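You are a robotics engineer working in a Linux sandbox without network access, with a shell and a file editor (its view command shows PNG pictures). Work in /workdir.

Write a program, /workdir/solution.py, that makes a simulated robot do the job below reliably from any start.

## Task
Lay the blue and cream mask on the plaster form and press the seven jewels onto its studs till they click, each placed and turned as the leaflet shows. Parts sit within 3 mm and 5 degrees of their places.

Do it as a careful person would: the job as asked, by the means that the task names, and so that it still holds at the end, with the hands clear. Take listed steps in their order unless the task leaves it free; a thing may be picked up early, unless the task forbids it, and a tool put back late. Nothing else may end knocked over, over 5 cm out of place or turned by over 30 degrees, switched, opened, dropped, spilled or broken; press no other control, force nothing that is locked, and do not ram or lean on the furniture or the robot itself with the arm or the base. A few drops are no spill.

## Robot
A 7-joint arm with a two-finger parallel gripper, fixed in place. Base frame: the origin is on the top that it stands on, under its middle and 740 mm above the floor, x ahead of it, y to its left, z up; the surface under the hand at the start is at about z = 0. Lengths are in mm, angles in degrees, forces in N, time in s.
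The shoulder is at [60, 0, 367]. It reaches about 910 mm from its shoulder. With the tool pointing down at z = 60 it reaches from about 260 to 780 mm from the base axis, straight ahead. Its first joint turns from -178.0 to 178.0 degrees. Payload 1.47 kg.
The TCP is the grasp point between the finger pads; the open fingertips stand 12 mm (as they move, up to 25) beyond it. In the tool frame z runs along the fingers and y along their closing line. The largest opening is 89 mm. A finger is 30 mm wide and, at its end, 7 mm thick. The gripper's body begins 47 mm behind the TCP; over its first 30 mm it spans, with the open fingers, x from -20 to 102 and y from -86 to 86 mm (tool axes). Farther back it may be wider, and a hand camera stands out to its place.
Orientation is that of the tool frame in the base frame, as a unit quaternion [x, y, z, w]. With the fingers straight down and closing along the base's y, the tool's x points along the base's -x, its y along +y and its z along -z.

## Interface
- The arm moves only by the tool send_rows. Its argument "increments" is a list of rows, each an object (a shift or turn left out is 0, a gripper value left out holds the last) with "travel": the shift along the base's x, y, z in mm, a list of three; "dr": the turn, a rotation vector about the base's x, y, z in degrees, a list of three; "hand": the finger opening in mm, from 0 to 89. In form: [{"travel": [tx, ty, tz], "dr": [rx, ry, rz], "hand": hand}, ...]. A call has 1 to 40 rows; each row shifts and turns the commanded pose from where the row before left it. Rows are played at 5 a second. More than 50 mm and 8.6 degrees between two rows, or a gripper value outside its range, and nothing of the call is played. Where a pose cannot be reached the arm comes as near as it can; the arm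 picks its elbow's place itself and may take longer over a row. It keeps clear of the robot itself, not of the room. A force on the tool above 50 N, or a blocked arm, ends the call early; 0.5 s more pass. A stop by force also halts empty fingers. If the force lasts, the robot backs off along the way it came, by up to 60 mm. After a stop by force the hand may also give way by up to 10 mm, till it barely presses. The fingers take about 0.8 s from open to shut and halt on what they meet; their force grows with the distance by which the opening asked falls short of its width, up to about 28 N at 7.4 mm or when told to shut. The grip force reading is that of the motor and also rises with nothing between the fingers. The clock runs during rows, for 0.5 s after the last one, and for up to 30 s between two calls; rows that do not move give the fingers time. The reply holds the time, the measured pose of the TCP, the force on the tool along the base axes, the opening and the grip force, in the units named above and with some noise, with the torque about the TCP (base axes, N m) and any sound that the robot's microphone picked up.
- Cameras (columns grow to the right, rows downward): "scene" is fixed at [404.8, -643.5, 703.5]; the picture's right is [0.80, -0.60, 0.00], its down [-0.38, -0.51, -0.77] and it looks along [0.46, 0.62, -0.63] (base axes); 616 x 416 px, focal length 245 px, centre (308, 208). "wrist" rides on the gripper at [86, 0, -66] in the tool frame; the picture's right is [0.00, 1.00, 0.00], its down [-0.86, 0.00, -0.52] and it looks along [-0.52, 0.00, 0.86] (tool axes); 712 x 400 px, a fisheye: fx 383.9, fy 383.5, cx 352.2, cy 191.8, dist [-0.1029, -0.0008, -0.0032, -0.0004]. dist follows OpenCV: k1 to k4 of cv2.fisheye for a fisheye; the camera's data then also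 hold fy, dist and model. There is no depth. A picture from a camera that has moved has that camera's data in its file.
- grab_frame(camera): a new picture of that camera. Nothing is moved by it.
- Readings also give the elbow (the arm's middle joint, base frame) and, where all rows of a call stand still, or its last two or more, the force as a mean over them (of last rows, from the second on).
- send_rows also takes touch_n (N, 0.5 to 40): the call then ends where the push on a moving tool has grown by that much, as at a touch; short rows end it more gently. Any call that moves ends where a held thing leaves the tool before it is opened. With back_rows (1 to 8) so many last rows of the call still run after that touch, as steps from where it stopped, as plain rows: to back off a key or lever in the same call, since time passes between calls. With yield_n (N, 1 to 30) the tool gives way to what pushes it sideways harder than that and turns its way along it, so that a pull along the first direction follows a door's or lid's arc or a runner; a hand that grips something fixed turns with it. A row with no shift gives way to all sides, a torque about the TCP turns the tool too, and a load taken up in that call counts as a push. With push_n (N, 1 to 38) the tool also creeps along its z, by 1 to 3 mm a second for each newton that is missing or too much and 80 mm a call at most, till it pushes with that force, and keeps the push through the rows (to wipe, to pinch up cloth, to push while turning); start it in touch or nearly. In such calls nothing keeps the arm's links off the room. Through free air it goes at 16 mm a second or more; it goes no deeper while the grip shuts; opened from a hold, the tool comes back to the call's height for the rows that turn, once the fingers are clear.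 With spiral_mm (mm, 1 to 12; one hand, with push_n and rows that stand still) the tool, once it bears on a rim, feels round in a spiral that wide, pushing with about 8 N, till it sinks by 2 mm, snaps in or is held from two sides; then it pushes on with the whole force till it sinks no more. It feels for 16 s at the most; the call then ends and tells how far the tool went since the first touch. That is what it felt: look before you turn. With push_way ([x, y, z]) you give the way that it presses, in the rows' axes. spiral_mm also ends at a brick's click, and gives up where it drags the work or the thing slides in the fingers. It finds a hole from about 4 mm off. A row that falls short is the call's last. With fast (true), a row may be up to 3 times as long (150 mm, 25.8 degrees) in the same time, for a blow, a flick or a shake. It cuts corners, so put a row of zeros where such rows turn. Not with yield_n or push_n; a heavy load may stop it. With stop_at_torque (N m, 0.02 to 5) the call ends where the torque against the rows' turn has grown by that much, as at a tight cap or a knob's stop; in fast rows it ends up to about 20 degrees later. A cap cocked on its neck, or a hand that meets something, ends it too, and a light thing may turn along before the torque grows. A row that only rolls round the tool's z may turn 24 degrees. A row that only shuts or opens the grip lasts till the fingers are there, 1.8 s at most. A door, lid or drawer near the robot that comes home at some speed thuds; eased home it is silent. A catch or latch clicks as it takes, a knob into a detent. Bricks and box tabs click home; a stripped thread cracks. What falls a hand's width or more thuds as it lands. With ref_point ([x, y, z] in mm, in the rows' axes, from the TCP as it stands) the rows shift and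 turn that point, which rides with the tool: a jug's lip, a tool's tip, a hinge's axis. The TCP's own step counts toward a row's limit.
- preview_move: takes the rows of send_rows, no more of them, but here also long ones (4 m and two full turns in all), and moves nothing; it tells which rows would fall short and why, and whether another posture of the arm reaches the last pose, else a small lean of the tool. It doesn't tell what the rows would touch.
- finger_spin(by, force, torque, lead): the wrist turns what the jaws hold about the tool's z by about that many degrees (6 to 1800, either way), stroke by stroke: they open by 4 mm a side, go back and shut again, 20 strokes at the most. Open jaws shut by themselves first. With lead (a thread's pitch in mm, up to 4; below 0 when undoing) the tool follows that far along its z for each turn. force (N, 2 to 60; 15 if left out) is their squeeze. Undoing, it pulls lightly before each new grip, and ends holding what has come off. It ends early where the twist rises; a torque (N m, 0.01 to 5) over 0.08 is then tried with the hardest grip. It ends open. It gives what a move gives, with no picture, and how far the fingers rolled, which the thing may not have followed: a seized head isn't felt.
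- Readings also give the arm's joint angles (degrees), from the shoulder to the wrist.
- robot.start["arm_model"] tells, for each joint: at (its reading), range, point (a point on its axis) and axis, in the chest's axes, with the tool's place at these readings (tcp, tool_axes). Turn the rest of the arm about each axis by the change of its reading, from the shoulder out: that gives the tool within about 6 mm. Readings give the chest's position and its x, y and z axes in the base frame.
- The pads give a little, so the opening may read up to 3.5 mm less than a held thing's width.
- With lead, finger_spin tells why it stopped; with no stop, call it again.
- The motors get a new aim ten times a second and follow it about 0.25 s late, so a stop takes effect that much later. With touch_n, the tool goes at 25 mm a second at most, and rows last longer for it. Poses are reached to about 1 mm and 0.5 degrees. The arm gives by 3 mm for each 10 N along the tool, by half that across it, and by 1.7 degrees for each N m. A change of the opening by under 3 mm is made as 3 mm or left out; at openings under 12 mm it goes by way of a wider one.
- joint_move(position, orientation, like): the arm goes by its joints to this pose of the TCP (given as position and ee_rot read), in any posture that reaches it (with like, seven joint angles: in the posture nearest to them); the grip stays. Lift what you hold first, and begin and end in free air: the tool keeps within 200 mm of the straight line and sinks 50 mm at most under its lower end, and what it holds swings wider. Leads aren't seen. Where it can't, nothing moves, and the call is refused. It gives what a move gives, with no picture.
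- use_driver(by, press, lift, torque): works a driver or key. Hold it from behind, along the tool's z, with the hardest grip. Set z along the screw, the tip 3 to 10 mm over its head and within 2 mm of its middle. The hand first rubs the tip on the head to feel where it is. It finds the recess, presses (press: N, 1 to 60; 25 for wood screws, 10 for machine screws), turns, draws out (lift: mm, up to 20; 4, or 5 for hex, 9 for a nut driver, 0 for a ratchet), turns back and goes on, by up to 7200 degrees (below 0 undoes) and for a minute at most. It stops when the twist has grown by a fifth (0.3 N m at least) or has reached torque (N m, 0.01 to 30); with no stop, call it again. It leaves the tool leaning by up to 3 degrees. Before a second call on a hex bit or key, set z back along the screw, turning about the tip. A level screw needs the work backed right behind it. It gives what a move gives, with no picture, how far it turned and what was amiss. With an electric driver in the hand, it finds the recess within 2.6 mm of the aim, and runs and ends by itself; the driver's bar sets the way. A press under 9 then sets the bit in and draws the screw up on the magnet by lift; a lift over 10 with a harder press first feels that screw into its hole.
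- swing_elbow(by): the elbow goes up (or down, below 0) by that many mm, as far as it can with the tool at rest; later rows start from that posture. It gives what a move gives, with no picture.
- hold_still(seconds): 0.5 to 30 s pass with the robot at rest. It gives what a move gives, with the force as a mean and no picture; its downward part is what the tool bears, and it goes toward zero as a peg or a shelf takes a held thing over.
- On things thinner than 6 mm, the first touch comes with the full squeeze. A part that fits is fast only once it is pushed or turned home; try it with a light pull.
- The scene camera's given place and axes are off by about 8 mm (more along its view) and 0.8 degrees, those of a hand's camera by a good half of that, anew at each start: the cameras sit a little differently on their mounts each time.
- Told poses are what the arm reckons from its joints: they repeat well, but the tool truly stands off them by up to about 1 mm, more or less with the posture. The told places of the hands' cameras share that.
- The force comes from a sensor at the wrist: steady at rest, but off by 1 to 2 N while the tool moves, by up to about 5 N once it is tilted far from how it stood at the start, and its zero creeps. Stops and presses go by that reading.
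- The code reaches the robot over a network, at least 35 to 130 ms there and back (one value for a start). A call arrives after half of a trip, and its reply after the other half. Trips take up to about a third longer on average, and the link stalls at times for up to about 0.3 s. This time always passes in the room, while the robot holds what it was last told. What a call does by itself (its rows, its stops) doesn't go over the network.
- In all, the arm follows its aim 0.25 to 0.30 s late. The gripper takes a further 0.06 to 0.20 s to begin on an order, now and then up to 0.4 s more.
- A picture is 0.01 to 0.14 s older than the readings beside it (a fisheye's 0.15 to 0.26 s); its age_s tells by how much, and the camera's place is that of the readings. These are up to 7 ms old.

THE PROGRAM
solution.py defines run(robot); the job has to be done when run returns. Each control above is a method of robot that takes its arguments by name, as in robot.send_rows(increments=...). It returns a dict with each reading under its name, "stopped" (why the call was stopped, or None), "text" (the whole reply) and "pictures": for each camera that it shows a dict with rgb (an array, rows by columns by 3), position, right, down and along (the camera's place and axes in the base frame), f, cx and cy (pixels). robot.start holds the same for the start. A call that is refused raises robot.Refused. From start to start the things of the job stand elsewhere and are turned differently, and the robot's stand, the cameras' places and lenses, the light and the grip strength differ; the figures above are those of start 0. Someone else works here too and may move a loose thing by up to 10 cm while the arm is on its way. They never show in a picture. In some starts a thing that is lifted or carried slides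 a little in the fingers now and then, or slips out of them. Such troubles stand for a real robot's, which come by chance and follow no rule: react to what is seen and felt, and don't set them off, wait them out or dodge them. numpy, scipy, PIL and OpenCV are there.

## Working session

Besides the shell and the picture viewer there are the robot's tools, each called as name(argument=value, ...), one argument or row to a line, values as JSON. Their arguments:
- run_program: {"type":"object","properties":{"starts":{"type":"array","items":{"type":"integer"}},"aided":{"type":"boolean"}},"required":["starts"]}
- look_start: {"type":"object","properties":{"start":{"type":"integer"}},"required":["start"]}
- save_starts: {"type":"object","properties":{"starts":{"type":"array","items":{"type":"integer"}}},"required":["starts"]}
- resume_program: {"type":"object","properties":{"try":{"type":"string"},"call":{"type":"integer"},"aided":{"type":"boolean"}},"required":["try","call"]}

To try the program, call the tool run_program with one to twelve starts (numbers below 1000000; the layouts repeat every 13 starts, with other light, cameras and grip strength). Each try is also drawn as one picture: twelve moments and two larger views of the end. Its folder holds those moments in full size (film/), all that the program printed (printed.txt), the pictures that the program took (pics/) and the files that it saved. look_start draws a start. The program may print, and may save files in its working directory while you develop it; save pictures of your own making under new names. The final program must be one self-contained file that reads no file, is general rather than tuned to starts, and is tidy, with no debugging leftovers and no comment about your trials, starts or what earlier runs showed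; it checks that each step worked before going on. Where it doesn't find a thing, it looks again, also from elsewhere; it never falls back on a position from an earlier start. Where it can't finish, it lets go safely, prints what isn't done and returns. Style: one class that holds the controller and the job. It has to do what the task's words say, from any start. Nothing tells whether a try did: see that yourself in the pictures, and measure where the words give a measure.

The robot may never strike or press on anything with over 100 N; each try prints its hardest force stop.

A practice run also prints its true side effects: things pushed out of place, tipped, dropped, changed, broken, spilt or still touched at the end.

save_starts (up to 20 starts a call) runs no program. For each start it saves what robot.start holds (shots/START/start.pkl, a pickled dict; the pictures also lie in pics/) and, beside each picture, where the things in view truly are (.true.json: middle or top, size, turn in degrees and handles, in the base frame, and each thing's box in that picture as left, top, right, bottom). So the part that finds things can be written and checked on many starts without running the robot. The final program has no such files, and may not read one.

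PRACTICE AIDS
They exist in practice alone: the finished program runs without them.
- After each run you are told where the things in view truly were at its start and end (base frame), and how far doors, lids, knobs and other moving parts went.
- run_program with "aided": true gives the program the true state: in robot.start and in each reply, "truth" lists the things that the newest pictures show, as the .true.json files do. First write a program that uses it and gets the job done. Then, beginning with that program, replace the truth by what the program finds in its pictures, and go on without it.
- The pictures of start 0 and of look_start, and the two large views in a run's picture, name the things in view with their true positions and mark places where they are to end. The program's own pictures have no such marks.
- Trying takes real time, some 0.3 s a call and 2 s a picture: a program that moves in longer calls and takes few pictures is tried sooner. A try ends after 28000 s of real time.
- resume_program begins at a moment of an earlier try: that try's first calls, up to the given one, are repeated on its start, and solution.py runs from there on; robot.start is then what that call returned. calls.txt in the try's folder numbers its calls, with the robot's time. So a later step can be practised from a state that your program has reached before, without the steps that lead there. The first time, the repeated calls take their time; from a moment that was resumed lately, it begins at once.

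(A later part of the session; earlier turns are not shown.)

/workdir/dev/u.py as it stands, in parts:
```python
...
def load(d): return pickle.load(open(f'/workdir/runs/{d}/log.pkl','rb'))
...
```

```bash
cd /workdir && ls -la . src dev && cat src/p0_head.py
```

```text
.:
total 44
drwxr-xr-x  8 agent agent 4096 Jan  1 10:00 .
drwxr-xr-x 22 root  root  4096 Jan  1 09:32 ..
drwxr-xr-x  2 agent agent 4096 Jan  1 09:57 dev
drwxr-xr-x  2 agent agent 4096 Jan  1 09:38 pics
drwxr-xr-x 10 agent agent 4096 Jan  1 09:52 runs
drwxr-xr-x 32 agent agent 4096 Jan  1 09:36 shots
-rw-r--r--  1 agent agent 5050 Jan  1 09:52 solution.py
drwxr-xr-x  2 agent agent 4096 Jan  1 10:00 src
drwxr-xr-x  3 agent agent 4096 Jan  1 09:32 start0

dev:
total 108
drwxr-xr-x 2 agent agent  4096 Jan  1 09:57 .
drwxr-xr-x 8 agent agent  4096 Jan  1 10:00 ..
-rw-r--r-- 1 agent agent  2423 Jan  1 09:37 base.py
-rw-r--r-- 1 agent agent  1770 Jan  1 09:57 c1.py
-rw-r--r-- 1 agent agent   548 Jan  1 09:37 e1.py
-rw-r--r-- 1 agent agent  1245 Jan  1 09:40 e2.py
-rw-r--r-- 1 agent agent  1633 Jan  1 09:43 e3.py
-rw-r--r-- 1 agent agent   913 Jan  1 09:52 e4.py
-rw-r--r-- 1 agent agent  1241 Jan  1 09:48 f1.py
-rw-r--r-- 1 agent agent   176 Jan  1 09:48 f11.npy
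-rw-r--r-- 1 agent agent  2734 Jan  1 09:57 j1.py
-rw-r--r-- 1 agent agent   432 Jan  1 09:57 j3.npy
-rw-r--r-- 1 agent agent  1714 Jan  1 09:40 kin.py
-rw-r--r-- 1 agent agent  1662 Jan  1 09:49 m1.py
-rw-r--r-- 1 agent agent   200 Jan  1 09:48 m11.npy
-rw-r--r-- 1 agent agent  3500 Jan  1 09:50 m2.py
-rw-r--r-- 1 agent agent   176 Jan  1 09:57 m3.npy
-rw-r--r-- 1 agent agent   160 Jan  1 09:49 mask11.npy
-rw-r--r-- 1 agent agent   848 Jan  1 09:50 mask11b.npy
-rw-r--r-- 1 agent agent 24112 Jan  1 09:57 truth.json
-rw-r--r-- 1 agent agent  1005 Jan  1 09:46 u.py
-rw-r--r-- 1 agent agent  3107 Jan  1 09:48 v.py

src:
total 28
drwxr-xr-x 2 agent agent 4096 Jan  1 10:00 .
drwxr-xr-x 8 agent agent 4096 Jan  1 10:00 ..
-rw-r--r-- 1 agent agent 7350 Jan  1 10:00 p0_head.py
-rw-r--r-- 1 agent agent 9771 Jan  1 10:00 p2_arm.py
"""Lay the mask on the plaster form and press the seven jewels onto its studs.

Lengths are in mm, angles in degrees, forces in N. Poses are 4x4 matrices in the
base frame. The form's and the mask's frames have x along the arch, y toward the
brow and their origin under the middle. A jewel's frame has its origin in the
mouth of its socket and z toward the stone.
"""
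from types import SimpleNamespace

import cv2
import numpy as np
from scipy import ndimage
from scipy.interpolate import CubicSpline
from scipy.spatial.transform import Rotation

X, Y, Z = np.eye(3)

# The robot.
SHOULDER = np.array([60.0, 0.0, 0.0])
LENS = np.array([86.0, 0.0, -66.0])
SIGHT = np.array([-0.5173, 0.0, 0.8558])
STAND_PLATE = ((-135, -130, 62), (138, 208, 101))
STAND_POSTS = ((60, 0, 68, 420), (0, 0, 115, 65), (-115, 168, 45, 1200))
WIDE_OPEN = 89.0

# The board, the leaflet, the form and the mask.
BOARD_HALF = np.array([400.0, 130.0])
BOARD_TOP = 9.0
LEAFLET_HALF, LEAFLET_TOP, LEAFLET_LEAN = 210.0, 265.0, 27.0
ARCH_RADIUS = 150.0
FORM_HALF = np.array([95.0, 53.0])
FORM_TOP = 46.0
MASK_TOP = 35.4
MASK_SEAT = np.array([0.0, 1.5, 12.2])
BOSS_RADIUS, STUD_HEIGHT = 6.3, 4.7
BOSSES = np.array([[0, 23, 36.3], [39, 18, 33.35], [-39, 18, 33.35], [77, 15, 20.5],
                   [-77, 15, 20.5], [54, -32, 30.0], [-54, -32, 30.0]])
# Right-hand edges of the gold lines: x, y, the side the gold is on, the colour beside it.
MASK_LINES = (
    ((2, 8, 15, 24, 40, 60, 76, 90), (41.5, 36.4, 32.4, 29.9, 28.8, 29.8, 32.6, 37.9), 1, "blue"),
    ((3, 10, 20, 32, 50, 70, 90), (-0.3, 4.7, 8.1, 9.5, 8.1, 3.4, -3.0), -1, "blue"),
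    ((20, 30, 40, 52, 64, 75, 84, 90), (-34.4, -38.1, -42.6, -44.5, -41.6, -32.9, -20.9, -15.3), -1, "cream"),
    ((17, 24, 33, 43, 53, 61), (-7.4, -0.6, 3.8, 5.1, 3.2, -1.0), -1, "cream"),
    ((18, 26, 35, 45, 53, 61), (-15.7, -19.7, -21.2, -19.9, -16.1, -8.8), 1, "cream"))

# The jewels: rings (share of the outline, height) of the gold cup and of the stone.
CUP_RINGS = ((1.0, 0.0), (1.0, 7.0), (0.92, 7.5))
STONE_RINGS = ((0.92, 7.5), (0.82, 10.3), (0.6, 12.6), (0.35, 14.0))
JEWEL_MIDDLE = np.array([0.0, 0.0, 6.0])
SAME_AFTER = {"red": 360, "green": 180, "purple": 0, "orange": 90}
# The leaflet's steps: which jewel goes on which boss, with its axes along the mask's.
LEAFLET = (("red", 0), ("green", 1), ("green", 2), ("purple", 3), ("purple", 4),
           ("orange", 5), ("orange", 6))


def unit(v):
    v = np.asarray(v, float)
    return v / (np.linalg.norm(v, axis=-1, keepdims=True) + 1e-12)


def turn(axis, degrees):
    """Rotation matrix, or a stack of them, about an axis."""
    return Rotation.from_rotvec(unit(axis) * np.radians(degrees)[..., None]).as_matrix()


def turn_vector(matrix):
    return np.degrees(Rotation.from_matrix(matrix).as_rotvec())


def frame(rotation=np.eye(3), origin=(0, 0, 0)):
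    rotation, origin = np.asarray(rotation, float), np.asarray(origin, float)
    pose = np.zeros(np.broadcast_shapes(rotation.shape[:-2], origin.shape[:-1]) + (4, 4))
    pose[..., :3, :3], pose[..., :3, 3], pose[..., 3, 3] = rotation, origin, 1
    return pose


def inverse(pose):
    return np.linalg.inv(pose)


def place(pose, points):
    """Points of a frame (or of each of a stack of frames) in the frame above it."""
    points = np.asarray(points, float)
    if pose.ndim == 2 or points.ndim == 1:
        return (points @ np.swapaxes(pose[..., :3, :3], -1, -2)) + pose[..., :3, 3]
    return points @ np.swapaxes(pose[..., :3, :3], -1, -2) + pose[..., None, :3, 3]


def shifted(pose, shift):
    return frame(pose[..., :3, :3], pose[..., :3, 3] + shift)


def nudged(pose, step, pivot=(0, 0, 0)):
    """The pose after a shift and a turn (six numbers, base axes) about its point pivot."""
    step = np.asarray(step, float)
    rotation = Rotation.from_rotvec(np.radians(step[..., 3:])).as_matrix() @ pose[:3, :3]
    return frame(rotation, place(pose, pivot) + step[..., :3] - rotation @ np.asarray(pivot, float))


def gap_between(a, b):
    """Distance and angle between two poses."""
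    return (np.linalg.norm(a[:3, 3] - b[:3, 3]),
            np.linalg.norm(turn_vector(a[:3, :3] @ b[:3, :3].T)))


def azimuth(v):
    return np.degrees(np.arctan2(v[..., 1], v[..., 0]))


def tilt_of(pose):
    return np.degrees(np.arccos(np.clip(pose[..., 2, 2], -1, 1)))


def wrapped(degrees, period=360):
    return (degrees + period / 2) % period - period / 2


def hand_turn(heading, dip=0.0):
    """Fingers down with the camera toward heading; dip lowers the camera's side."""
    heading, dip = np.broadcast_arrays(np.asarray(heading, float), np.asarray(dip, float))
    return turn(Z, heading) @ np.diag([1.0, -1.0, -1.0]) @ turn(Y, -dip)


def lattice(*axes):
    return np.stack(np.meshgrid(*axes, indexing="ij"), -1).reshape(-1, len(axes)).astype(float)


def box_distance(points, low, high):
    beyond = np.maximum(np.subtract(low, points), points - np.asarray(high))
    return np.linalg.norm(np.maximum(beyond, 0), axis=-1) + np.minimum(beyond.max(-1), 0)


def arch(x):
    return np.sqrt(ARCH_RADIUS ** 2 - np.minimum(np.square(x), 1e4)) - ARCH_RADIUS


def fingertip(opening):
    """How far the fingertips stand beyond the TCP; they swing on 55 mm links."""
    return np.sqrt(55 ** 2 - (opening / 2 - 9) ** 2) - 30


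def hand_shape(opening):
    """Points on the hand in the tool frame, and the room each of them needs."""
    half, tip, spread = opening / 2, fingertip(opening), 0.37 * (opening - 30)
    pads = lattice(np.linspace(-15, 15, 7), (half, half + 7), tip - np.array([0, 5, 10, 18, 28]))
    ribs = lattice((-9, 0, 9), (half + 11,), tip - np.array([16, 26]))
    links = np.vstack([lattice((-15, 15), (y,), (z,)) for y, z in np.linspace(
        (half + 18, tip - 38), (62 + spread, -50 - spread), 4)])
    body = np.vstack([lattice((back, 0, front), np.linspace(-side, side, 5), (z,)) for z, back, front, side in (
        (-47, -22, 30, 50), (-80, -28, 33, 50), (-115, -33, 36, 48), (-155, -38, 38, 55),
        (-200, -38, 38, 38), (-250, -42, 42, 42))])
    fittings = np.vstack([lattice((-55,), (-17, 17), (-76, -98, -120)),
                          lattice((70, 86, 102), (-16, 16), (-58, -80, -100))])
    fingers = np.vstack([pads, ribs, links])
    room = np.r_[np.zeros(len(pads)), np.ones(len(ribs)), np.full(len(links), 3.0)]
    return (np.vstack([fingers, fingers * [1, -1, 1], body, fittings]),
            np.r_[room, room, np.full(len(body) + len(fittings), 6.0)])


def outline(kind):
    """A jewel's outline from above, anticlockwise."""
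    if kind == "orange":
        corner = np.array([[8, 5.5], [5.5, 8]])
        return np.vstack([corner, corner[::-1] * [-1, 1], -corner, corner[::-1] * [1, -1]])
    if kind == "green":
        along = np.linspace(1, -1, 15)[:-1]
        side = np.c_[14 * along, 8.5 * (1 - along ** 2)]
        return np.vstack([side, -side])
    if kind == "red":
        start = np.arccos(10.5 / 19.5)
        angles = np.pi / 2 + np.linspace(start, 2 * np.pi - start, 19)
        return np.vstack([[0, 19.5], 10.5 * np.c_[np.cos(angles), np.sin(angles)]])
    angles = np.radians(np.arange(0, 360, 15))
    return 9.5 * np.c_[np.cos(angles), np.sin(angles)]


def jewel_corners(kind):
    edge = outline(kind)
    return np.vstack([np.c_[edge * share, np.full(len(edge), z)] for share, z in CUP_RINGS + STONE_RINGS[1:]])
```

```bash
cd /workdir && cat src/p2_arm.py && cat dev/base.py dev/v.py dev/u.py
```

```text
    # ------------------------------------------------------------------ the arm's geometry

    def chain(self, joints):
        """Tool poses, joint points and joint axes for a stack of joint angles."""
        model = self.arm
        rotation, shift = np.tile(np.eye(3), (len(joints), 1, 1)), np.zeros((len(joints), 3))
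        points, axes = [], []
        for angle, point, axis in zip((joints - model.zero).T, model.points, model.axes):
            points.append(rotation @ point + shift)
            axes.append(rotation @ axis)
            rotation = rotation @ turn(axis, angle)
            shift = points[-1] - rotation @ point
        return frame(rotation, shift) @ model.tool, np.stack(points, 1), np.stack(axes, 1)

    def postures(self, poses):
        """Elbow-up joint angles for a stack of tool poses, and which of them can be taken."""
        joints = np.tile([0.0, 20, 0, 110, 0, 60, 0], (len(poses), 1))
        joints[:, 0] = azimuth(poses[:, :3, 3] - 250 * poses[:, :3, 2] - SHOULDER)
        across = np.einsum("nij,ni->nj", self.chain(joints)[0][:, :3, :3], poses[:, :3, 0])
        joints[:, 6] = azimuth(across)
        moving = [0, 1, 3, 4, 5, 6]
        for _ in range(30):
            tool, points, axes = self.chain(joints)
            miss = np.c_[(poses[:, :3, 3] - tool[:, :3, 3]) / 300,
                         np.radians(turn_vector(poses[:, :3, :3] @ np.swapaxes(tool[:, :3, :3], 1, 2)))]
            slopes = np.concatenate([np.cross(axes, tool[:, None, :3, 3] - points) / 300, axes], 2)[:, moving]
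            normal = slopes @ np.swapaxes(slopes, 1, 2) + 1e-3 * np.eye(6)
            step = np.degrees(np.linalg.solve(normal, slopes @ miss[..., None])[..., 0])
            joints[:, moving] += step * np.minimum(1, 20 / (np.abs(step).max(1, keepdims=True) + 1e-9))
            joints[:, :6] = np.clip(joints[:, :6], [-170, -100, 0, 22, -150, 10], [170, 110, 0, 176, 150, 150])
        joints[:, 6] = wrapped(joints[:, 6])
        return joints, (np.linalg.norm(miss, axis=1) < 2e-3) & (np.abs(joints[:, 6]) < 163)

    # ------------------------------------------------------------------ room to move

    def distance(self, points, ignore=()):
        """Distance from points to the table and the known things on it."""
        reach = np.minimum(points[..., 2], box_distance(points, *STAND_PLATE) - 4)
        for x, y, radius, top in STAND_POSTS:
            aside = np.hypot(points[..., 0] - x, points[..., 1] - y) - radius
            reach = np.minimum(reach, np.maximum(aside, points[..., 2] - top))
        if self.board is not None:
            local = place(inverse(self.board), points)
            reach = np.minimum(reach, box_distance(local, (*-BOARD_HALF, -50), (*BOARD_HALF, BOARD_TOP)))
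        if self.leaflet is not None:
            x, y, z = np.moveaxis(place(inverse(self.leaflet.pose), points), -1, 0)
            lean = np.radians(LEAFLET_LEAN)
            front = z * np.sin(lean) - y * np.cos(lean)
            reach = np.minimum(reach, np.max([front, np.abs(x) - self.leaflet.half, z - LEAFLET_TOP - 10], 0) - 5)
        for name, pose, top, half in (("form", self.form, FORM_TOP, FORM_HALF), ("mask", self.mask, MASK_TOP, (95, 47))):
            if pose is not None and name not in ignore:
                x, y, z = np.moveaxis(place(inverse(pose), points), -1, 0)
                aside = np.maximum(np.abs(x) - half[0], np.abs(y) - half[1])
                reach = np.minimum(reach, np.maximum(aside, z - top - arch(x) - 10) - 2)
        for jewel in self.loose + self.set:
            if not any(jewel is other for other in ignore):
                local = place(inverse(jewel.pose), points)
                edge = outline(jewel.kind or "red")
                reach = np.minimum(reach, box_distance(local, (*edge.min(0), 0), (*edge.max(0), 14)) - jewel.doubt)
        return reach

    def clearance(self, poses, opening, ignore=(), joints=None):
        """Least spare room of the hand, and with joints of the forearm too, at each pose."""
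        points, room = hand_shape(opening)
        spare = (self.distance(place(poses, points), ignore) - room).min(-1)
        if joints is not None:
            _, pivots, axes = self.chain(joints)
            forearm = pivots[:, None, 5] - axes[:, None, 4] * np.array([0, 70, 140, 210, 280])[:, None]
            spare = np.minimum(spare, self.distance(forearm, ignore).min(-1) - 62)
        return spare

    def workable(self, poses, opening, spare, ignore=()):
        """Which of the poses the arm can take with that much spare room."""
        joints, fine = self.postures(poses)
        return fine & (self.clearance(poses, opening, ignore, joints) >= spare)

    # ------------------------------------------------------------------ moving

    def note(self, reply):
        self.reply = reply
        self.tool = frame(Rotation.from_quat(reply["ee_rot"]).as_matrix(), reply["position"])
        self.joints = np.array(reply["joint angles"], float)
        self.opening = reply["gripper_width"]
        return reply

    def rows_through(self, poses, stride, swing=8.0):
        """Rows from where the tool stands through the poses."""
        rows, last = [], self.tool
        for pose in poses:
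            shift, spin = pose[:3, 3] - last[:3, 3], turn_vector(pose[:3, :3] @ last[:3, :3].T)
            count = int(np.ceil(max(np.linalg.norm(shift) / stride, np.linalg.norm(spin) / swing, 1e-9)))
            rows += [{"travel": (shift / count).tolist(), "dr": (spin / count).tolist()}] * count
            last = pose
        return rows

    def play(self, rows, **options):
        """Send rows; false if they were stopped."""
        for first in range(0, len(rows), 40):
            if self.note(self.robot.send_rows(increments=rows[first:first + 40], **options))["stopped"]:
                return False
        return True

    def glide(self, pose, stride=20.0, **options):
        """Go straight to a pose; false if the move was stopped."""
        return self.play(self.rows_through([pose], stride), **options)

    def settle_at(self, pose):
        """Take out what is left of the way to a pose close by."""
        for _ in range(3):
            off, askew = gap_between(self.tool, pose)
            if off < 0.25 and askew < 0.25:
                break
            self.glide(pose, 5.0)

    def grip(self, opening):
        self.note(self.robot.send_rows(increments=[{"hand": float(opening)}]))
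        self.note(self.robot.hold_still(seconds=0.5))

    def route(self, goal):
        """Tool poses along a free way to the goal, or None."""
        ends = np.array([self.tool, goal])
        for height in (0, 110, 160, 220, 290, 350):
            raised = shifted(ends, np.maximum(height - ends[:, 2, 3], 0)[:, None] * Z)
            outward = (raised[:, :3, 3] - SHOULDER) * [1, 1, 0]
            span = np.linalg.norm(outward, axis=1, keepdims=True)
            if height > 200:
                raised = shifted(raised, unit(outward) * (np.clip(span, 300, 520) - span))
            (first, last), fine = self.postures(raised)
            if not fine[1]:
                continue
            if not fine[0]:
                first = self.joints
            probe = self.chain(np.linspace(first, last, 21))[0]
            steps = np.array([gap_between(a, b) for a, b in zip(probe, probe[1:])]).max(0) * 20
            joints = np.linspace(first, last, 2 + int(max(steps[0] / self.pace, steps[1] / 7.8)))
            path = self.chain(joints)[0]
            ramps = [shifted(end, np.linspace(0, 1, 9)[:, None] * (top - end)[:3, 3]) for end, top in zip(ends, raised)]
            at_ends = self.room_with_load(ends)
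            if (all(self.room_with_load(ramp).min() >= min(here - 0.5, 4) for ramp, here in zip(ramps, at_ends))
                    and self.room_with_load(path, joints).min() >= min(at_ends.min() - 0.5 if height == 0 else 12, 12)):
                return [raised[0], *path[1:-1], raised[1], goal]
        return None

    def room_with_load(self, poses, joints=None):
        spare = self.clearance(poses, self.opening, joints=joints)
        if self.load is not None:
            spare = np.minimum(spare, self.distance(place(poses, self.load)).min(-1))
        return spare

    def travel(self, goal):
        """Go to a pose in free air by a free way; false if it was not reached."""
        for _ in range(2):
            if abs(self.joints[2]) > 30:
                self.straighten()
            path = self.route(goal)
            if path is None:
                return False
            rows = self.rows_through(path, self.pace + 2, 8.4)
            if not self.play(rows):
                return False
            off, askew = gap_between(self.tool, goal)
            if off < 4 and askew < 2:
                self.settle_at(goal)
                return True
            self.straighten()
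        return False

    def straighten(self):
        """Bring the arm into its elbow-up posture, well above the table."""
        here = self.tool[:3, 3]
        outward = (here - SHOULDER) * [1, 1, 0]
        spot = SHOULDER + unit(outward) * np.clip(np.linalg.norm(outward), 330, 430) + max(here[2], 300) * Z
        self.play(self.rows_through([shifted(self.tool, max(200 - here[2], 0) * Z),
                                     frame(self.tool[:3, :3], spot)], self.pace))
        side = np.clip(wrapped(azimuth(self.tool[:3, 0]) - azimuth(outward)), -120, 120)
        pose = frame(hand_turn(azimuth(outward) + side), spot)
        try:
            self.note(self.robot.joint_move(
                position=spot.tolist(), orientation=Rotation.from_matrix(pose[:3, :3]).as_quat().tolist(),
                like=self.postures(pose[None])[0][0].tolist()))
        except self.robot.Refused:
            pass
import numpy as np, cv2, pickle, json, time
from scipy.spatial.transform import Rotation as Rot

def unit(v):
    v=np.asarray(v,float); return v/np.linalg.norm(v)
def down(yaw):
    """tool pointing down; camera side (tool x) points along azimuth yaw"""
    a=np.radians(yaw); x=np.array([np.cos(a),np.sin(a),0.]); z=np.array([0,0,-1.])
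    return np.column_stack([x,np.cross(z,x),z])
def rv(axis,deg): return Rot.from_rotvec(unit(axis)*np.radians(deg)).as_matrix()
CAM=np.array([86.,0,-66]); CAMDIR=unit([-0.5173,0,0.8558])
class Arm:
    def __init__(s,robot):
        s.r=robot; s.log=[]; s.take(robot.start); s.p=s.pos.copy(); s.R=s.rot.copy(); s.hand=89
    def take(s,o):
        s.o=o; s.pos=np.array(o['position'],float); s.rot=Rot.from_quat(o['ee_rot']).as_matrix(); return o
    def rows(s,p,R,step=45,turn=8,hand=None):
        d=np.asarray(p,float)-s.p; w=np.degrees(Rot.from_matrix(R@s.R.T).as_rotvec())
        n=max(1,int(np.ceil(max(np.linalg.norm(d)/step,np.linalg.norm(w)/turn))))
        row={'travel':list(map(float,d/n)),'dr':list(map(float,w/n))}
        if hand is not None: row['hand']=float(hand)
        return [dict(row) for _ in range(n)]
    def go(s,p,R=None,step=45,turn=8,hand=None,**k):
        R=s.R if R is None else R
        rows=s.rows(p,R,step,turn,hand)
        for i in range(0,len(rows),40):
            o=s.take(s.r.send_rows(increments=rows[i:i+40],**k))
            if o['stopped']: break
        err=np.linalg.norm(s.pos-p)
        if o['stopped'] or err>3:
            print('go',np.round(p,1),'stopped',o['stopped'],'at',s.pos); s.p=s.pos.copy(); s.R=s.rot.copy()
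        else: s.p=np.array(p,float); s.R=R.copy()
        return o
    def jm(s,p,R,like=None):
        k={} if like is None else {'like':like}
        o=s.take(s.r.joint_move(position=list(map(float,p)),orientation=list(map(float,Rot.from_matrix(R).as_quat())),**k))
        s.p=s.pos.copy(); s.R=s.rot.copy(); return o
    def grip(s,w):
        return s.take(s.r.send_rows(increments=[{'hand':float(w)}]))
    def shot(s,name,cam='wrist'):
        o=s.r.grab_frame(camera=cam)
        pic=o['pictures'][cam]
        s.log.append(dict(name=name,pic=pic,truth=o.get('truth'),o={k:v for k,v in o.items() if k!='pictures'},pos=s.pos,rot=s.rot))
        return o
    def look(s,target,R,dist):
        s.go(np.asarray(target,float)-R@(CAM+CAMDIR*dist),R)
    def save(s): pickle.dump(s.log,open('log.pkl','wb'))
import numpy as np, cv2
from scipy.spatial.transform import Rotation as Rot
from scipy.optimize import least_squares
from dev.u import *
def rot(w): return Rot.from_rotvec(w).as_matrix()
class Cam:
    def __init__(s,pic):
        s.pic=pic; s.R0=Rot.from_matrix(np.array([pic['right'],pic['down'],pic['along']])).as_matrix(); s.c0=np.array(pic['position'],float)
        s.rgb=pic['rgb']; s.lab=cv2.cvtColor(s.rgb.astype(np.float32)/255,cv2.COLOR_RGB2Lab); s.set(np.zeros(9))
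    def set(s,m):
        m=np.r_[m,np.zeros(9-len(m))]
        s.R=rot(np.radians(m[3:6]))@s.R0; s.c=s.c0+s.R0.T@m[:3]; s.fs=1+m[6]/100; s.dc=m[7:9]; return s
    def local(s,P): return (P-s.c)@s.R.T
    def proj(s,P):
        Q=s.local(np.asarray(P,float)); pic=s.pic
        r=np.hypot(Q[...,0],Q[...,1])+1e-9; th=np.arctan2(r,Q[...,2]); k=pic['dist']; t2=th*th
        d=s.fs*th*(1+t2*(k[0]+t2*(k[1]+t2*(k[2]+t2*k[3]))))/r
        return np.stack([pic['cx']+pic['f']*d*Q[...,0],pic['cy']+pic['fy']*d*Q[...,1]],-1)+s.dc
    def rays(s,uv):
        pic=s.pic; x=(np.asarray(uv,float)-s.dc-[pic['cx'],pic['cy']])/[pic['f'],pic['fy']]/s.fs
        rd=np.linalg.norm(x,axis=-1)+1e-9; th=rd.copy(); k=pic['dist']
        for _ in range(20):
            t2=th*th; th=np.minimum(rd/(1+t2*(k[0]+t2*(k[1]+t2*(k[2]+t2*k[3])))),1.5)
        return np.concatenate([x*(np.sin(th)/rd)[...,None],np.cos(th)[...,None]],-1)@s.R
    def sample(s,uv,img=None):
        uv=np.asarray(uv,np.float32); return cv2.remap(s.lab if img is None else img,uv[...,0],uv[...,1],cv2.INTER_LINEAR,borderMode=cv2.BORDER_REPLICATE)
def hull_samples(cam,V,step):
    """silhouette of a convex vertex set: (i,j,t)"""
    d=V-cam.c; z=d.mean(0); z/=np.linalg.norm(z); x=np.cross(z,[0.3,0.9,0.1]); x/=np.linalg.norm(x); y=np.cross(z,x)
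    q=np.stack([d@x,d@y],1)/(d@z)[:,None]
    h=cv2.convexHull((q*1000).astype(np.float32),returnPoints=False)[:,0]
    a=h; b=np.roll(h,-1); L=np.linalg.norm(cam.proj(V[a])-cam.proj(V[b]),axis=1); c=np.r_[0,np.cumsum(L)]
    sp=np.arange(step/2,c[-1],step); k=np.searchsorted(c,sp)-1
    return a[k],b[k],(sp-c[k])/L[k]
def normals(cam,X,T):
    u=cam.proj(X); t=cam.proj(X+0.05*T/np.linalg.norm(T,axis=1,keepdims=True))-u; t/=np.linalg.norm(t,axis=1,keepdims=True)+1e-12
    return u,np.stack([t[:,1],-t[:,0]],1)
def search(cam,u,n,r,score,img=None):
    s=np.arange(-r-1.5,r+1.6,0.5); t=np.stack([-n[:,1],n[:,0]],1)
    pr=sum(cam.sample(u[:,None]+n[:,None]*s[None,:,None]+k*t[:,None],img) for k in (-1,0,1))/3
    g=score(pr[:,:-4],pr[:,4:]); s=s[2:-2]
    k=np.argmax((g*np.exp(-0.5*(s/r)**2))[:,1:-1],1)+1; i=np.arange(len(u))
    a,b,c=g[i,k-1],g[i,k],g[i,k+1]; ok=(b>=a)&(b>=c)
    off=s[k]+0.5*np.clip(0.5*(a-c)/(a-2*b+c-1e-9),-1,1)
    return u+n*off[:,None],b*ok
def pose(p): return rot(np.radians([p[3],p[4],0]))@rot(np.radians([0,0,p[5]])),np.array(p[:3])
def fingers_free(u):
    return ~((u[:,1]>255)&(((u[:,0]>60)&(u[:,0]<215))|((u[:,0]>470)&(u[:,0]<640))))&(u[:,0]>30)&(u[:,0]<680)&(u[:,1]>4)&(u[:,1]<395)
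np.set_printoptions(suppress=True,linewidth=170)
def arch(x,R=150): return np.sqrt(R*R-np.asarray(x)**2)-R
import pickle,cv2,numpy as np
def grid(l,n):
    h=max(i.shape[0] for i in l); w=max(i.shape[1] for i in l)
    l=[cv2.copyMakeBorder(i,0,h-i.shape[0],0,w-i.shape[1],0) for i in l]
    while len(l)%n: l=l+[np.zeros_like(l[0])]
    return np.vstack([np.hstack(l[i:i+n]) for i in range(0,len(l),n)])
def up(i,f): return cv2.resize(np.ascontiguousarray(i),None,fx=f,fy=f,interpolation=cv2.INTER_CUBIC)
def load(d): return pickle.load(open(f'/workdir/runs/{d}/log.pkl','rb'))
def flip(l): return l['pic']['rgb'][::-1,::-1,::-1]
def proj(pic,P):
    Q=(np.asarray(P,float)-pic['position'])@np.array([pic['right'],pic['down'],pic['along']]).T
    r=np.hypot(Q[...,0],Q[...,1])+1e-9; th=np.arctan2(r,Q[...,2]); k=pic['dist']; t2=th*th
    d=th*(1+t2*(k[0]+t2*(k[1]+t2*(k[2]+t2*k[3]))))/r
    return np.stack([pic['cx']+pic['f']*d*Q[...,0],pic['cy']+pic['fy']*d*Q[...,1]],-1)
def crop(l,P,h,f):
    u=proj(l['pic'],P); return up(cv2.getRectSubPix(l['pic']['rgb'],(2*h,2*h),tuple(map(float,u)))[::-1,::-1,::-1],f)
```

```bash
cd /workdir && cat dev/f1.py dev/m2.py dev/j1.py dev/c1.py && ls runs runs/* | head -80 && python3 -c "
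import json
t=json.load(open('dev/truth.json'))
print(json.dumps(t['0'] if isinstance(t,dict) else t[0])[:2500])"
```

```text
from dev.v import *
L=load('005_start11'); F=[Cam(l['pic']) for l in L if l['name']=='form']
xs=np.linspace(-1,1,39)
def verts(s):
    hx,hy,R,h=s
    top=h+arch(xs*hx,R)
    return np.vstack([np.c_[xs*hx,-hy+0*xs,top],np.c_[xs*hx,hy+0*xs,top],[[a*hx,b*hy,0] for a in(-1,1) for b in (-1,1)]])
def W(x):
    R,t=pose(x[9:15]); return verts(x[15:])@R.T+t
for gam in (1,1.5,2.2):
  x=np.r_[3.5,1.8,10,.5,-.6,0,0,0,0,370,264,9,0,0,0, 95,53,150,46]
  for it,r in enumerate((5,3,2,2)):
    V=W(x); obs=[]
    for c in F:
        c.set(x[:9]); a,b,t=hull_samples(c,V,4); X=V[a]+(V[b]-V[a])*t[:,None]
        u,n=normals(c,X,V[b]-V[a]); f,g=search(c,u,n,r,lambda i,o:np.linalg.norm((i-o),axis=-1),(c.rgb.astype(np.float32)/255)**gam)
        k=fingers_free(u)&(g>.08); obs.append((a[k],b[k],t[k],f[k],n[k]))
    def res(x):
        V=W(x); out=[]
        for c,(a,b,t,f,n) in zip(F,obs):
            out.append(((c.set(x[:9]).proj(V[a]+(V[b]-V[a])*t[:,None])-f)*n).sum(1))
        return np.r_[np.concatenate(out),x[:3]/5,x[3:6]/.5,x[6]*100,x[7:9]*100,x[12:14]*20]
    o=least_squares(res,x,loss='cauchy',f_scale=max(.4,r/5)); x=o.x
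  print(gam,np.median(abs(o.fun)).round(3),x.round(2))
np.save('dev/m11.npy',x[:9]); np.save('dev/f11.npy',x[9:15])
from dev.v import *
from scipy.interpolate import CubicSpline
L=load('005_start11'); m=np.load('dev/m11.npy')
M=[Cam(l['pic']).set(m) for l in L if l['name']=='mask']
for c in M: c.lin=(c.rgb.astype(np.float32)/255)**2.2
# curve: xs, ys, side(+1: gold lies at +y), channel
C=[([2,8,15,24,40,60,76,90],[41.5,35.5,31.5,29.3,28.6,29.2,31.7,37.3],1,'blue'),
   ([3,10,20,32,50,70,90],[0.8,5.8,9,10,8.7,4,-2],-1,'blue'),
   ([20,30,40,52,64,75,84,90],[-34.3,-38.3,-42.7,-44.5,-41.8,-33,-21.5,-15.5],-1,'cream'),
   ([17,24,33,43,53,61],[-8,-1.5,3.2,5,3.3,-1],-1,'cream'),
   ([18,26,35,45,53,61],[-15,-19.3,-20.8,-19,-14.8,-7.5],1,'cream')]
B0=np.array([[0,23,38],[39,18.5,34],[77,15.5,20],[54,-32,29.]])
n0=[len(c[0]) for c in C]
x=np.r_[117.7,356.3,9.7,0,0,-13.9, 35.5,150,92.3,6.5, B0.ravel(), np.concatenate([c[1] for c in C]), np.zeros(3*len(M))]
def model(x):
    h,Rr,xe,rb=x[6:10]; B=x[10:22].reshape(4,3); k=22; P=[];T=[];K=[]
    for (xs,_,side,kind) in C:
        sp=CubicSpline(xs,x[k:k+len(xs)]); k+=len(xs); u=np.arange(xs[0],xs[-1]+.1,2.)
        P.append(np.c_[u,sp(u),h+arch(u,Rr)]); T.append(np.c_[u*0+1,sp(u,1),-u/np.sqrt(150**2-u*u)]*side); K+=[kind]*len(u)
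    u=np.arange(0,27,2.); P.append(np.c_[u*0+xe,u,u*0+h+arch(xe,Rr)]); T.append(np.c_[u*0,u*0-1,u*0]); K+=['blue']*len(u)
    a=np.radians(np.arange(0,360,15)+7.5)
    for i,b in enumerate(B):
        P.append(b*[i>0,1,1]+rb*np.c_[np.cos(a),np.sin(a),0*a]); T.append(np.c_[-np.sin(a),np.cos(a),0*a]); K+=['bblue' if i<3 else 'bcream']*len(a)
    P=np.vstack(P);T=np.vstack(T)
    return np.vstack([P,P*[-1,1,1]]),np.vstack([T,T*[1,-1,-1]]),np.array(K+K)
def world(x):
    P,T,K=model(x); R,t=pose(x[:6]); return P@R.T+t,T@R.T,K
for r in (7,5,4,3,2,2):
    P,T,K=world(x); obs=[]; D=x[-3*len(M):].reshape(-1,3)
    for c,d in zip(M,D):
        u,n=normals(c,P+d,T); out=np.cross(T,[0,0,1])
        # n points to the gold side
        s=np.sign(((c.proj(P+d-out*.1)-u)*n).sum(1)); n=n*s[:,None]
        blue=np.char.endswith(K,'blue'); boss=np.char.startswith(K,'bb')|np.char.startswith(K,'bc')
        w=np.where(blue[:,None],[1,0,-.5],[0.2,0,-1])
        f,g=search(c,u,n,r,lambda i,o:((o-i)*w[:,None]).sum(-1),c.lin)
        k=fingers_free(u)&(g>.04)&(~boss|(((P-c.c)*out).sum(1)>0))
        N=np.c_[(P-P.mean(0))[:,:2]*0,0*g]; 
        obs.append((k,f[k],n[k]))
    def res(x):
        P,_,_=world(x); D=x[-3*len(M):].reshape(-1,3)
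        return np.r_[np.concatenate([((c.proj(P[k]+d)-f)*n).sum(1) for c,d,(k,f,n) in zip(M,D,obs)]),(x[2]-9.7)*100,x[3:5]*100,x[10]*10,(x[1]-356.3+(x[0]-117.7)*.25)*100,D.ravel()*.7]
    o=least_squares(res,x,loss='cauchy',f_scale=max(.4,r/5),max_nfev=15); x=o.x
    print(r,len(o.fun),np.median(abs(o.fun)).round(3),x[:22].round(2))
k=22
for c in C: print(c[0],list(map(float,x[k:k+len(c[0])].round(2)))); k+=len(c[0])
print(x[k:].reshape(-1,3).round(2).T)
np.save('dev/mask11b.npy',x)
# stud tops
R,t=pose(x[:6]); B=x[10:22].reshape(4,3); ims=[]
for i in (3,4,5,10):
    c=M[i]; d=x[k:].reshape(-1,3)[i]
    for b in B:
        b=R@b+t+d; v=b-c.c; e=np.cross(v,[0,0,1]); e/=np.linalg.norm(e)
        X,Z=np.meshgrid(np.arange(-11,11,.05),np.arange(10,-10,-.05)); I=c.sample(c.proj(b+X[...,None]*e+Z[...,None]*np.array([0,0,1])),c.rgb)[...,::-1].copy()
        for z in (0,5): cv2.line(I,(0,200-20*z),(440,200-20*z),(0,0,255))
        for z in (-2,2): cv2.line(I,(220+20*z,0),(220+20*z,400),(0,255,0))
        ims.append(cv2.resize(I,None,fx=.7,fy=.7))
cv2.imwrite('pics/a.png',grid(ims,4))
from dev.v import *
import json
L=load('006_start3'); C=[Cam(l['pic']) for l in L]; T=[json.loads(l['name']) for l in L]
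def outline(kind,s):
    if kind=='p': a=np.radians(np.arange(0,360,10)); return s[0]*np.c_[np.cos(a),np.sin(a)]
    if kind=='o': h,c=s[1],s[2]; q=np.array([[h,h-c],[h-c,h]]); return np.vstack([q,q[::-1]*[-1,1],-q,q[::-1]*[1,-1]])
    if kind=='g': u=np.linspace(-1,1,21); w=s[4]*(1-np.abs(u)**s[5])**s[8]; return np.vstack([np.c_[-u*s[3],w][:-1],np.c_[u*s[3],-w][:-1]])
    if kind=='r': b=np.arccos(s[6]/s[7]); a=np.pi/2+np.linspace(b,2*np.pi-b,25); return np.vstack([[0,s[7]],s[6]*np.c_[np.cos(a),np.sin(a)]])
def verts(kind,s):
    O=outline(kind,s); hc=s[9]; rings=[(1,0),(1,hc),(s[10],s[11]),(s[12],s[13]),(s[14],s[15])]
    return np.vstack([np.c_[O*k,O[:,0]*0+z] for k,z in rings])
s0=np.array([9.5,8,2.5,14,8.5,2,10.5,19.5,1,7.5,.8,10.3,.6,12.6,.35,14])
kinds='orgp'; P0=[]
for k in kinds:
    t=[t for t in T if t['name'][0]==k][0]; P0.append([t['centre'][0],t['centre'][1],9,t['yaw']])
P0=np.array(P0,float); a=np.radians(P0[1,3]); P0[1,:2]-=4.5*np.array([-np.sin(a),np.cos(a)])
x=np.r_[np.zeros(6),P0.ravel(),s0]
def W(x,k):
    p=x[6:22].reshape(4,4)[kinds.index(k)]; return verts(k,x[22:])@rot([0,0,np.radians(p[3])]).T+p[:3]
for c in C: c.lin=(c.rgb.astype(np.float32)/255)**2.2; c.ch=c.rgb.astype(np.float32)/(c.rgb.astype(np.float32).sum(-1,keepdims=True)+10)
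for r in (12,8,5,3,2,2):
    obs=[]
    for c,t in zip(C,T):
        V=W(x,t['name'][0]); c.set(x[:6]); a,b,f=hull_samples(c,V,3); X=V[a]+(V[b]-V[a])*f[:,None]
        u,n=normals(c,X,V[b]-V[a]); q,g=search(c,u,n,r,lambda i,o:np.linalg.norm(i-o,axis=-1),c.ch if r>3 else c.lin); k=g>.02
        obs.append((a[k],b[k],f[k],q[k],n[k]))
    def res(x):
        out=[]; VV={k:W(x,k) for k in kinds}
        for c,t,(a,b,f,q,n) in zip(C,T,obs):
            V=VV[t['name'][0]]; out.append(((c.set(x[:6]).proj(V[a]+(V[b]-V[a])*f[:,None])-q)*n).sum(1))
        return np.r_[np.concatenate(out),x[:3]/5,x[3:6]/.5,(x[22:]-s0)*(30 if r>5 else 1),(x[[33,35]]-s0[[11,13]])*10,(x[21]-P0[3,3])]
    o=least_squares(res,x,loss='cauchy',f_scale=max(.4,r/5),max_nfev=12); x=o.x
    print(r,np.median(abs(o.fun)).round(3),x[:6].round(2),x[22:].round(2))
print(x[6:22].reshape(4,4).round(2)); np.save('dev/m3.npy',x[:6]); np.save('dev/j3.npy',x)
ims=[]
for i in (0,2,3,9,11,13,17,18,23,25,27,31):
    c=C[i]; k=T[i]['name'][0]; V=W(x,k); u0=c.proj(V.mean(0)).round(); I=up(cv2.getRectSubPix(c.rgb,(121,121),tuple(u0))[...,::-1],3.6)
    for ring in V.reshape(5,-1,3): cv2.polylines(I,[((c.proj(ring)-u0+60.5)*3.6*16-8).astype(np.int32)],True,(255,255,255),1,cv2.LINE_AA,4)
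    ims.append(I[40:-40,20:-20][::-1,::-1])
cv2.imwrite('pics/a.png',grid(ims,4))
from dev.v import *
import json,os
def pj(pic,P):
    if 'dist' in pic: return proj(pic,P)
    Q=(P-pic['position'])@np.array([pic['right'],pic['down'],pic['along']]).T
    return Q[...,:2]/Q[...,2:]*pic['f']+[pic['cx'],pic['cy']]
TR={}
for s in sorted(map(int,os.listdir('shots'))):
    for c in ('wrist','scene'):
        for t in json.load(open(f'shots/{s}/pics/000_{c}.true.json'))['things']:
            l=TR.setdefault(s%13,[])
            if not any(o['name']==t['name'] and np.linalg.norm(np.subtract(o['centre'],t['centre']))<5 for o in l): l.append(t)
json.dump(TR,open('dev/truth.json','w'))
if __name__=='__main__':
  print({k:len(v) for k,v in TR.items()})
  out={}
  for s in sorted(map(int,os.listdir('shots'))):
    d=pickle.load(open(f'shots/{s}/start.pkl','rb')); T={t['name']:t for t in TR[s%13]}
    if 'jewel project board' not in T: continue
    for c in ('wrist','scene'):
        pic=d['pictures'][c]; h,w=pic['rgb'].shape[:2]
        def col(t,P):
            u=pj(pic,P@rot([0,0,np.radians(t['yaw'])]).T+[*t['centre'][:2],0]).round().astype(int); k=(u[:,0]>0)&(u[:,0]<w)&(u[:,1]>0)&(u[:,1]<(260 if c=='wrist' else h))
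            if k.mean()<.3: return [np.nan]*3
            v=np.log(pic['rgb'][u[k,1],u[k,0]]+2.); return np.median(np.c_[v[:,0]-v[:,1],v[:,2]-v[:,1],v[:,1]],0)
        g=np.random.rand(400,3)*2-1; B=T['jewel project board']
        out.setdefault(c,[]).append(np.r_[col(B,g*[380,110,0]+[0,0,9]),col(B,g*[300,40,0]+[0,-190,0]),col(T['plaster face form'],g*[50,35,0]+[0,0,50])])
  for c in out:
    A=np.array(out[c]); print(c,'board  wood  form (log r/g, b/g, g)'); print(np.nanpercentile(A,[0,10,50,90,100],axis=0).round(2))
    print('rel board',np.nanpercentile(A[:,3:]-np.tile(A[:,:3],2),[0,10,50,90,100],axis=0).round(2))
runs:
003_start6
004_start6
005_start11
006_start0
006_start10
006_start3
006_start8
007_start4

runs/003_start6:
pics

runs/004_start6:
calls.txt
film
film.png
log.pkl
pics
printed.txt
solution.py

runs/005_start11:
calls.txt
film
film.png
log.pkl
pics
printed.txt
solution.py

runs/006_start0:
calls.txt
film
film.png
log.pkl
pics
printed.txt
solution.py

runs/006_start10:
calls.txt
film
film.png
log.pkl
pics
printed.txt
solution.py

runs/006_start3:
calls.txt
film
film.png
log.pkl
pics
printed.txt
solution.py

runs/006_start8:
calls.txt
film
film.png
log.pkl
pics
printed.txt
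solution.py

runs/007_start4:
calls.txt
film
film.png
log.pkl
pics
printed.txt
solution.py
[{"name": "plaster face form", "centre": [249.0, 519.0, 37.0], "size": [190.0, 106.0, 55.0], "yaw": -42.0, "tilt": 0, "foot_top_z": [9.0, 64.0], "box": [367, 86, 549, 266]}, {"name": "blue and cream mask", "centre": [334.0, 765.0, 32.0], "size": [190.0, 94.0, 47.0], "yaw": 98.0, "tilt": 0, "foot_top_z": [9.0, 56.0], "box": [546, 203, 647, 285]}, {"name": "red teardrop jewel", "centre": [449.0, 264.0, 7.0], "size": [21.0, 30.0, 14.0], "yaw": -135.0, "tilt": 180, "foot_top_z": [0.0, 14.0], "box": [245, 299, 261, 314]}, {"name": "green pointed jewel", "centre": [267.0, 299.0, 16.0], "size": [28.0, 17.0, 14.0], "yaw": -166.0, "tilt": 0, "foot_top_z": [9.0, 23.0], "box": [251, 187, 268, 210]}, {"name": "green pointed jewel", "centre": [231.0, 206.0, 16.0], "size": [28.0, 17.0, 14.0], "yaw": -24.0, "tilt": 0, "foot_top_z": [9.0, 23.0], "box": [171, 159, 186, 181]}, {"name": "purple round jewel", "centre": [307.0, 315.0, 16.0], "size": [19.0, 19.0, 14.0], "yaw": 1.0, "tilt": 0, "foot_top_z": [9.0, 23.0], "box": [268, 220, 287, 237]}, {"name": "purple round jewel", "centre": [405.0, 496.0, 16.0], "size": [19.0, 19.0, 14.0], "yaw": -14.0, "tilt": 0, "foot_top_z": [9.0, 23.0], "box": [418, 280, 433, 296]}, {"name": "orange square jewel", "centre": [167.0, 315.0, 16.0], "size": [16.0, 16.0, 14.0], "yaw": -175.0, "tilt": 0, "foot_top_z": [9.0, 23.0], "box": [255, 102, 275, 120]}, {"name": "orange square jewel", "centre": [322.0, 149.0, 16.0], "size": [16.0, 16.0, 14.0], "yaw": 106.0, "tilt": 0, "foot_top_z": [9.0, 23.0], "box": [150, 226, 166, 242]}, {"name": "jewel project board", "centre": [295.0, 540.0, 5.0], "size": [800.0, 260.0, 9.0], "yaw": -90.0, "tilt": 0, "foot_top_z": [0.0, 9.0], "box":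 [126, 116, 687, 281]}, {"name": "jewel leaflet", "centre": [571.0, 543.0, 133.0], "size": [420.0, 193.0, 265.0], "yaw": -94.0, "tilt": 0, "foot_top_z": [0.0, 265.0], "box": [335, 110, 688, 425]}]
```

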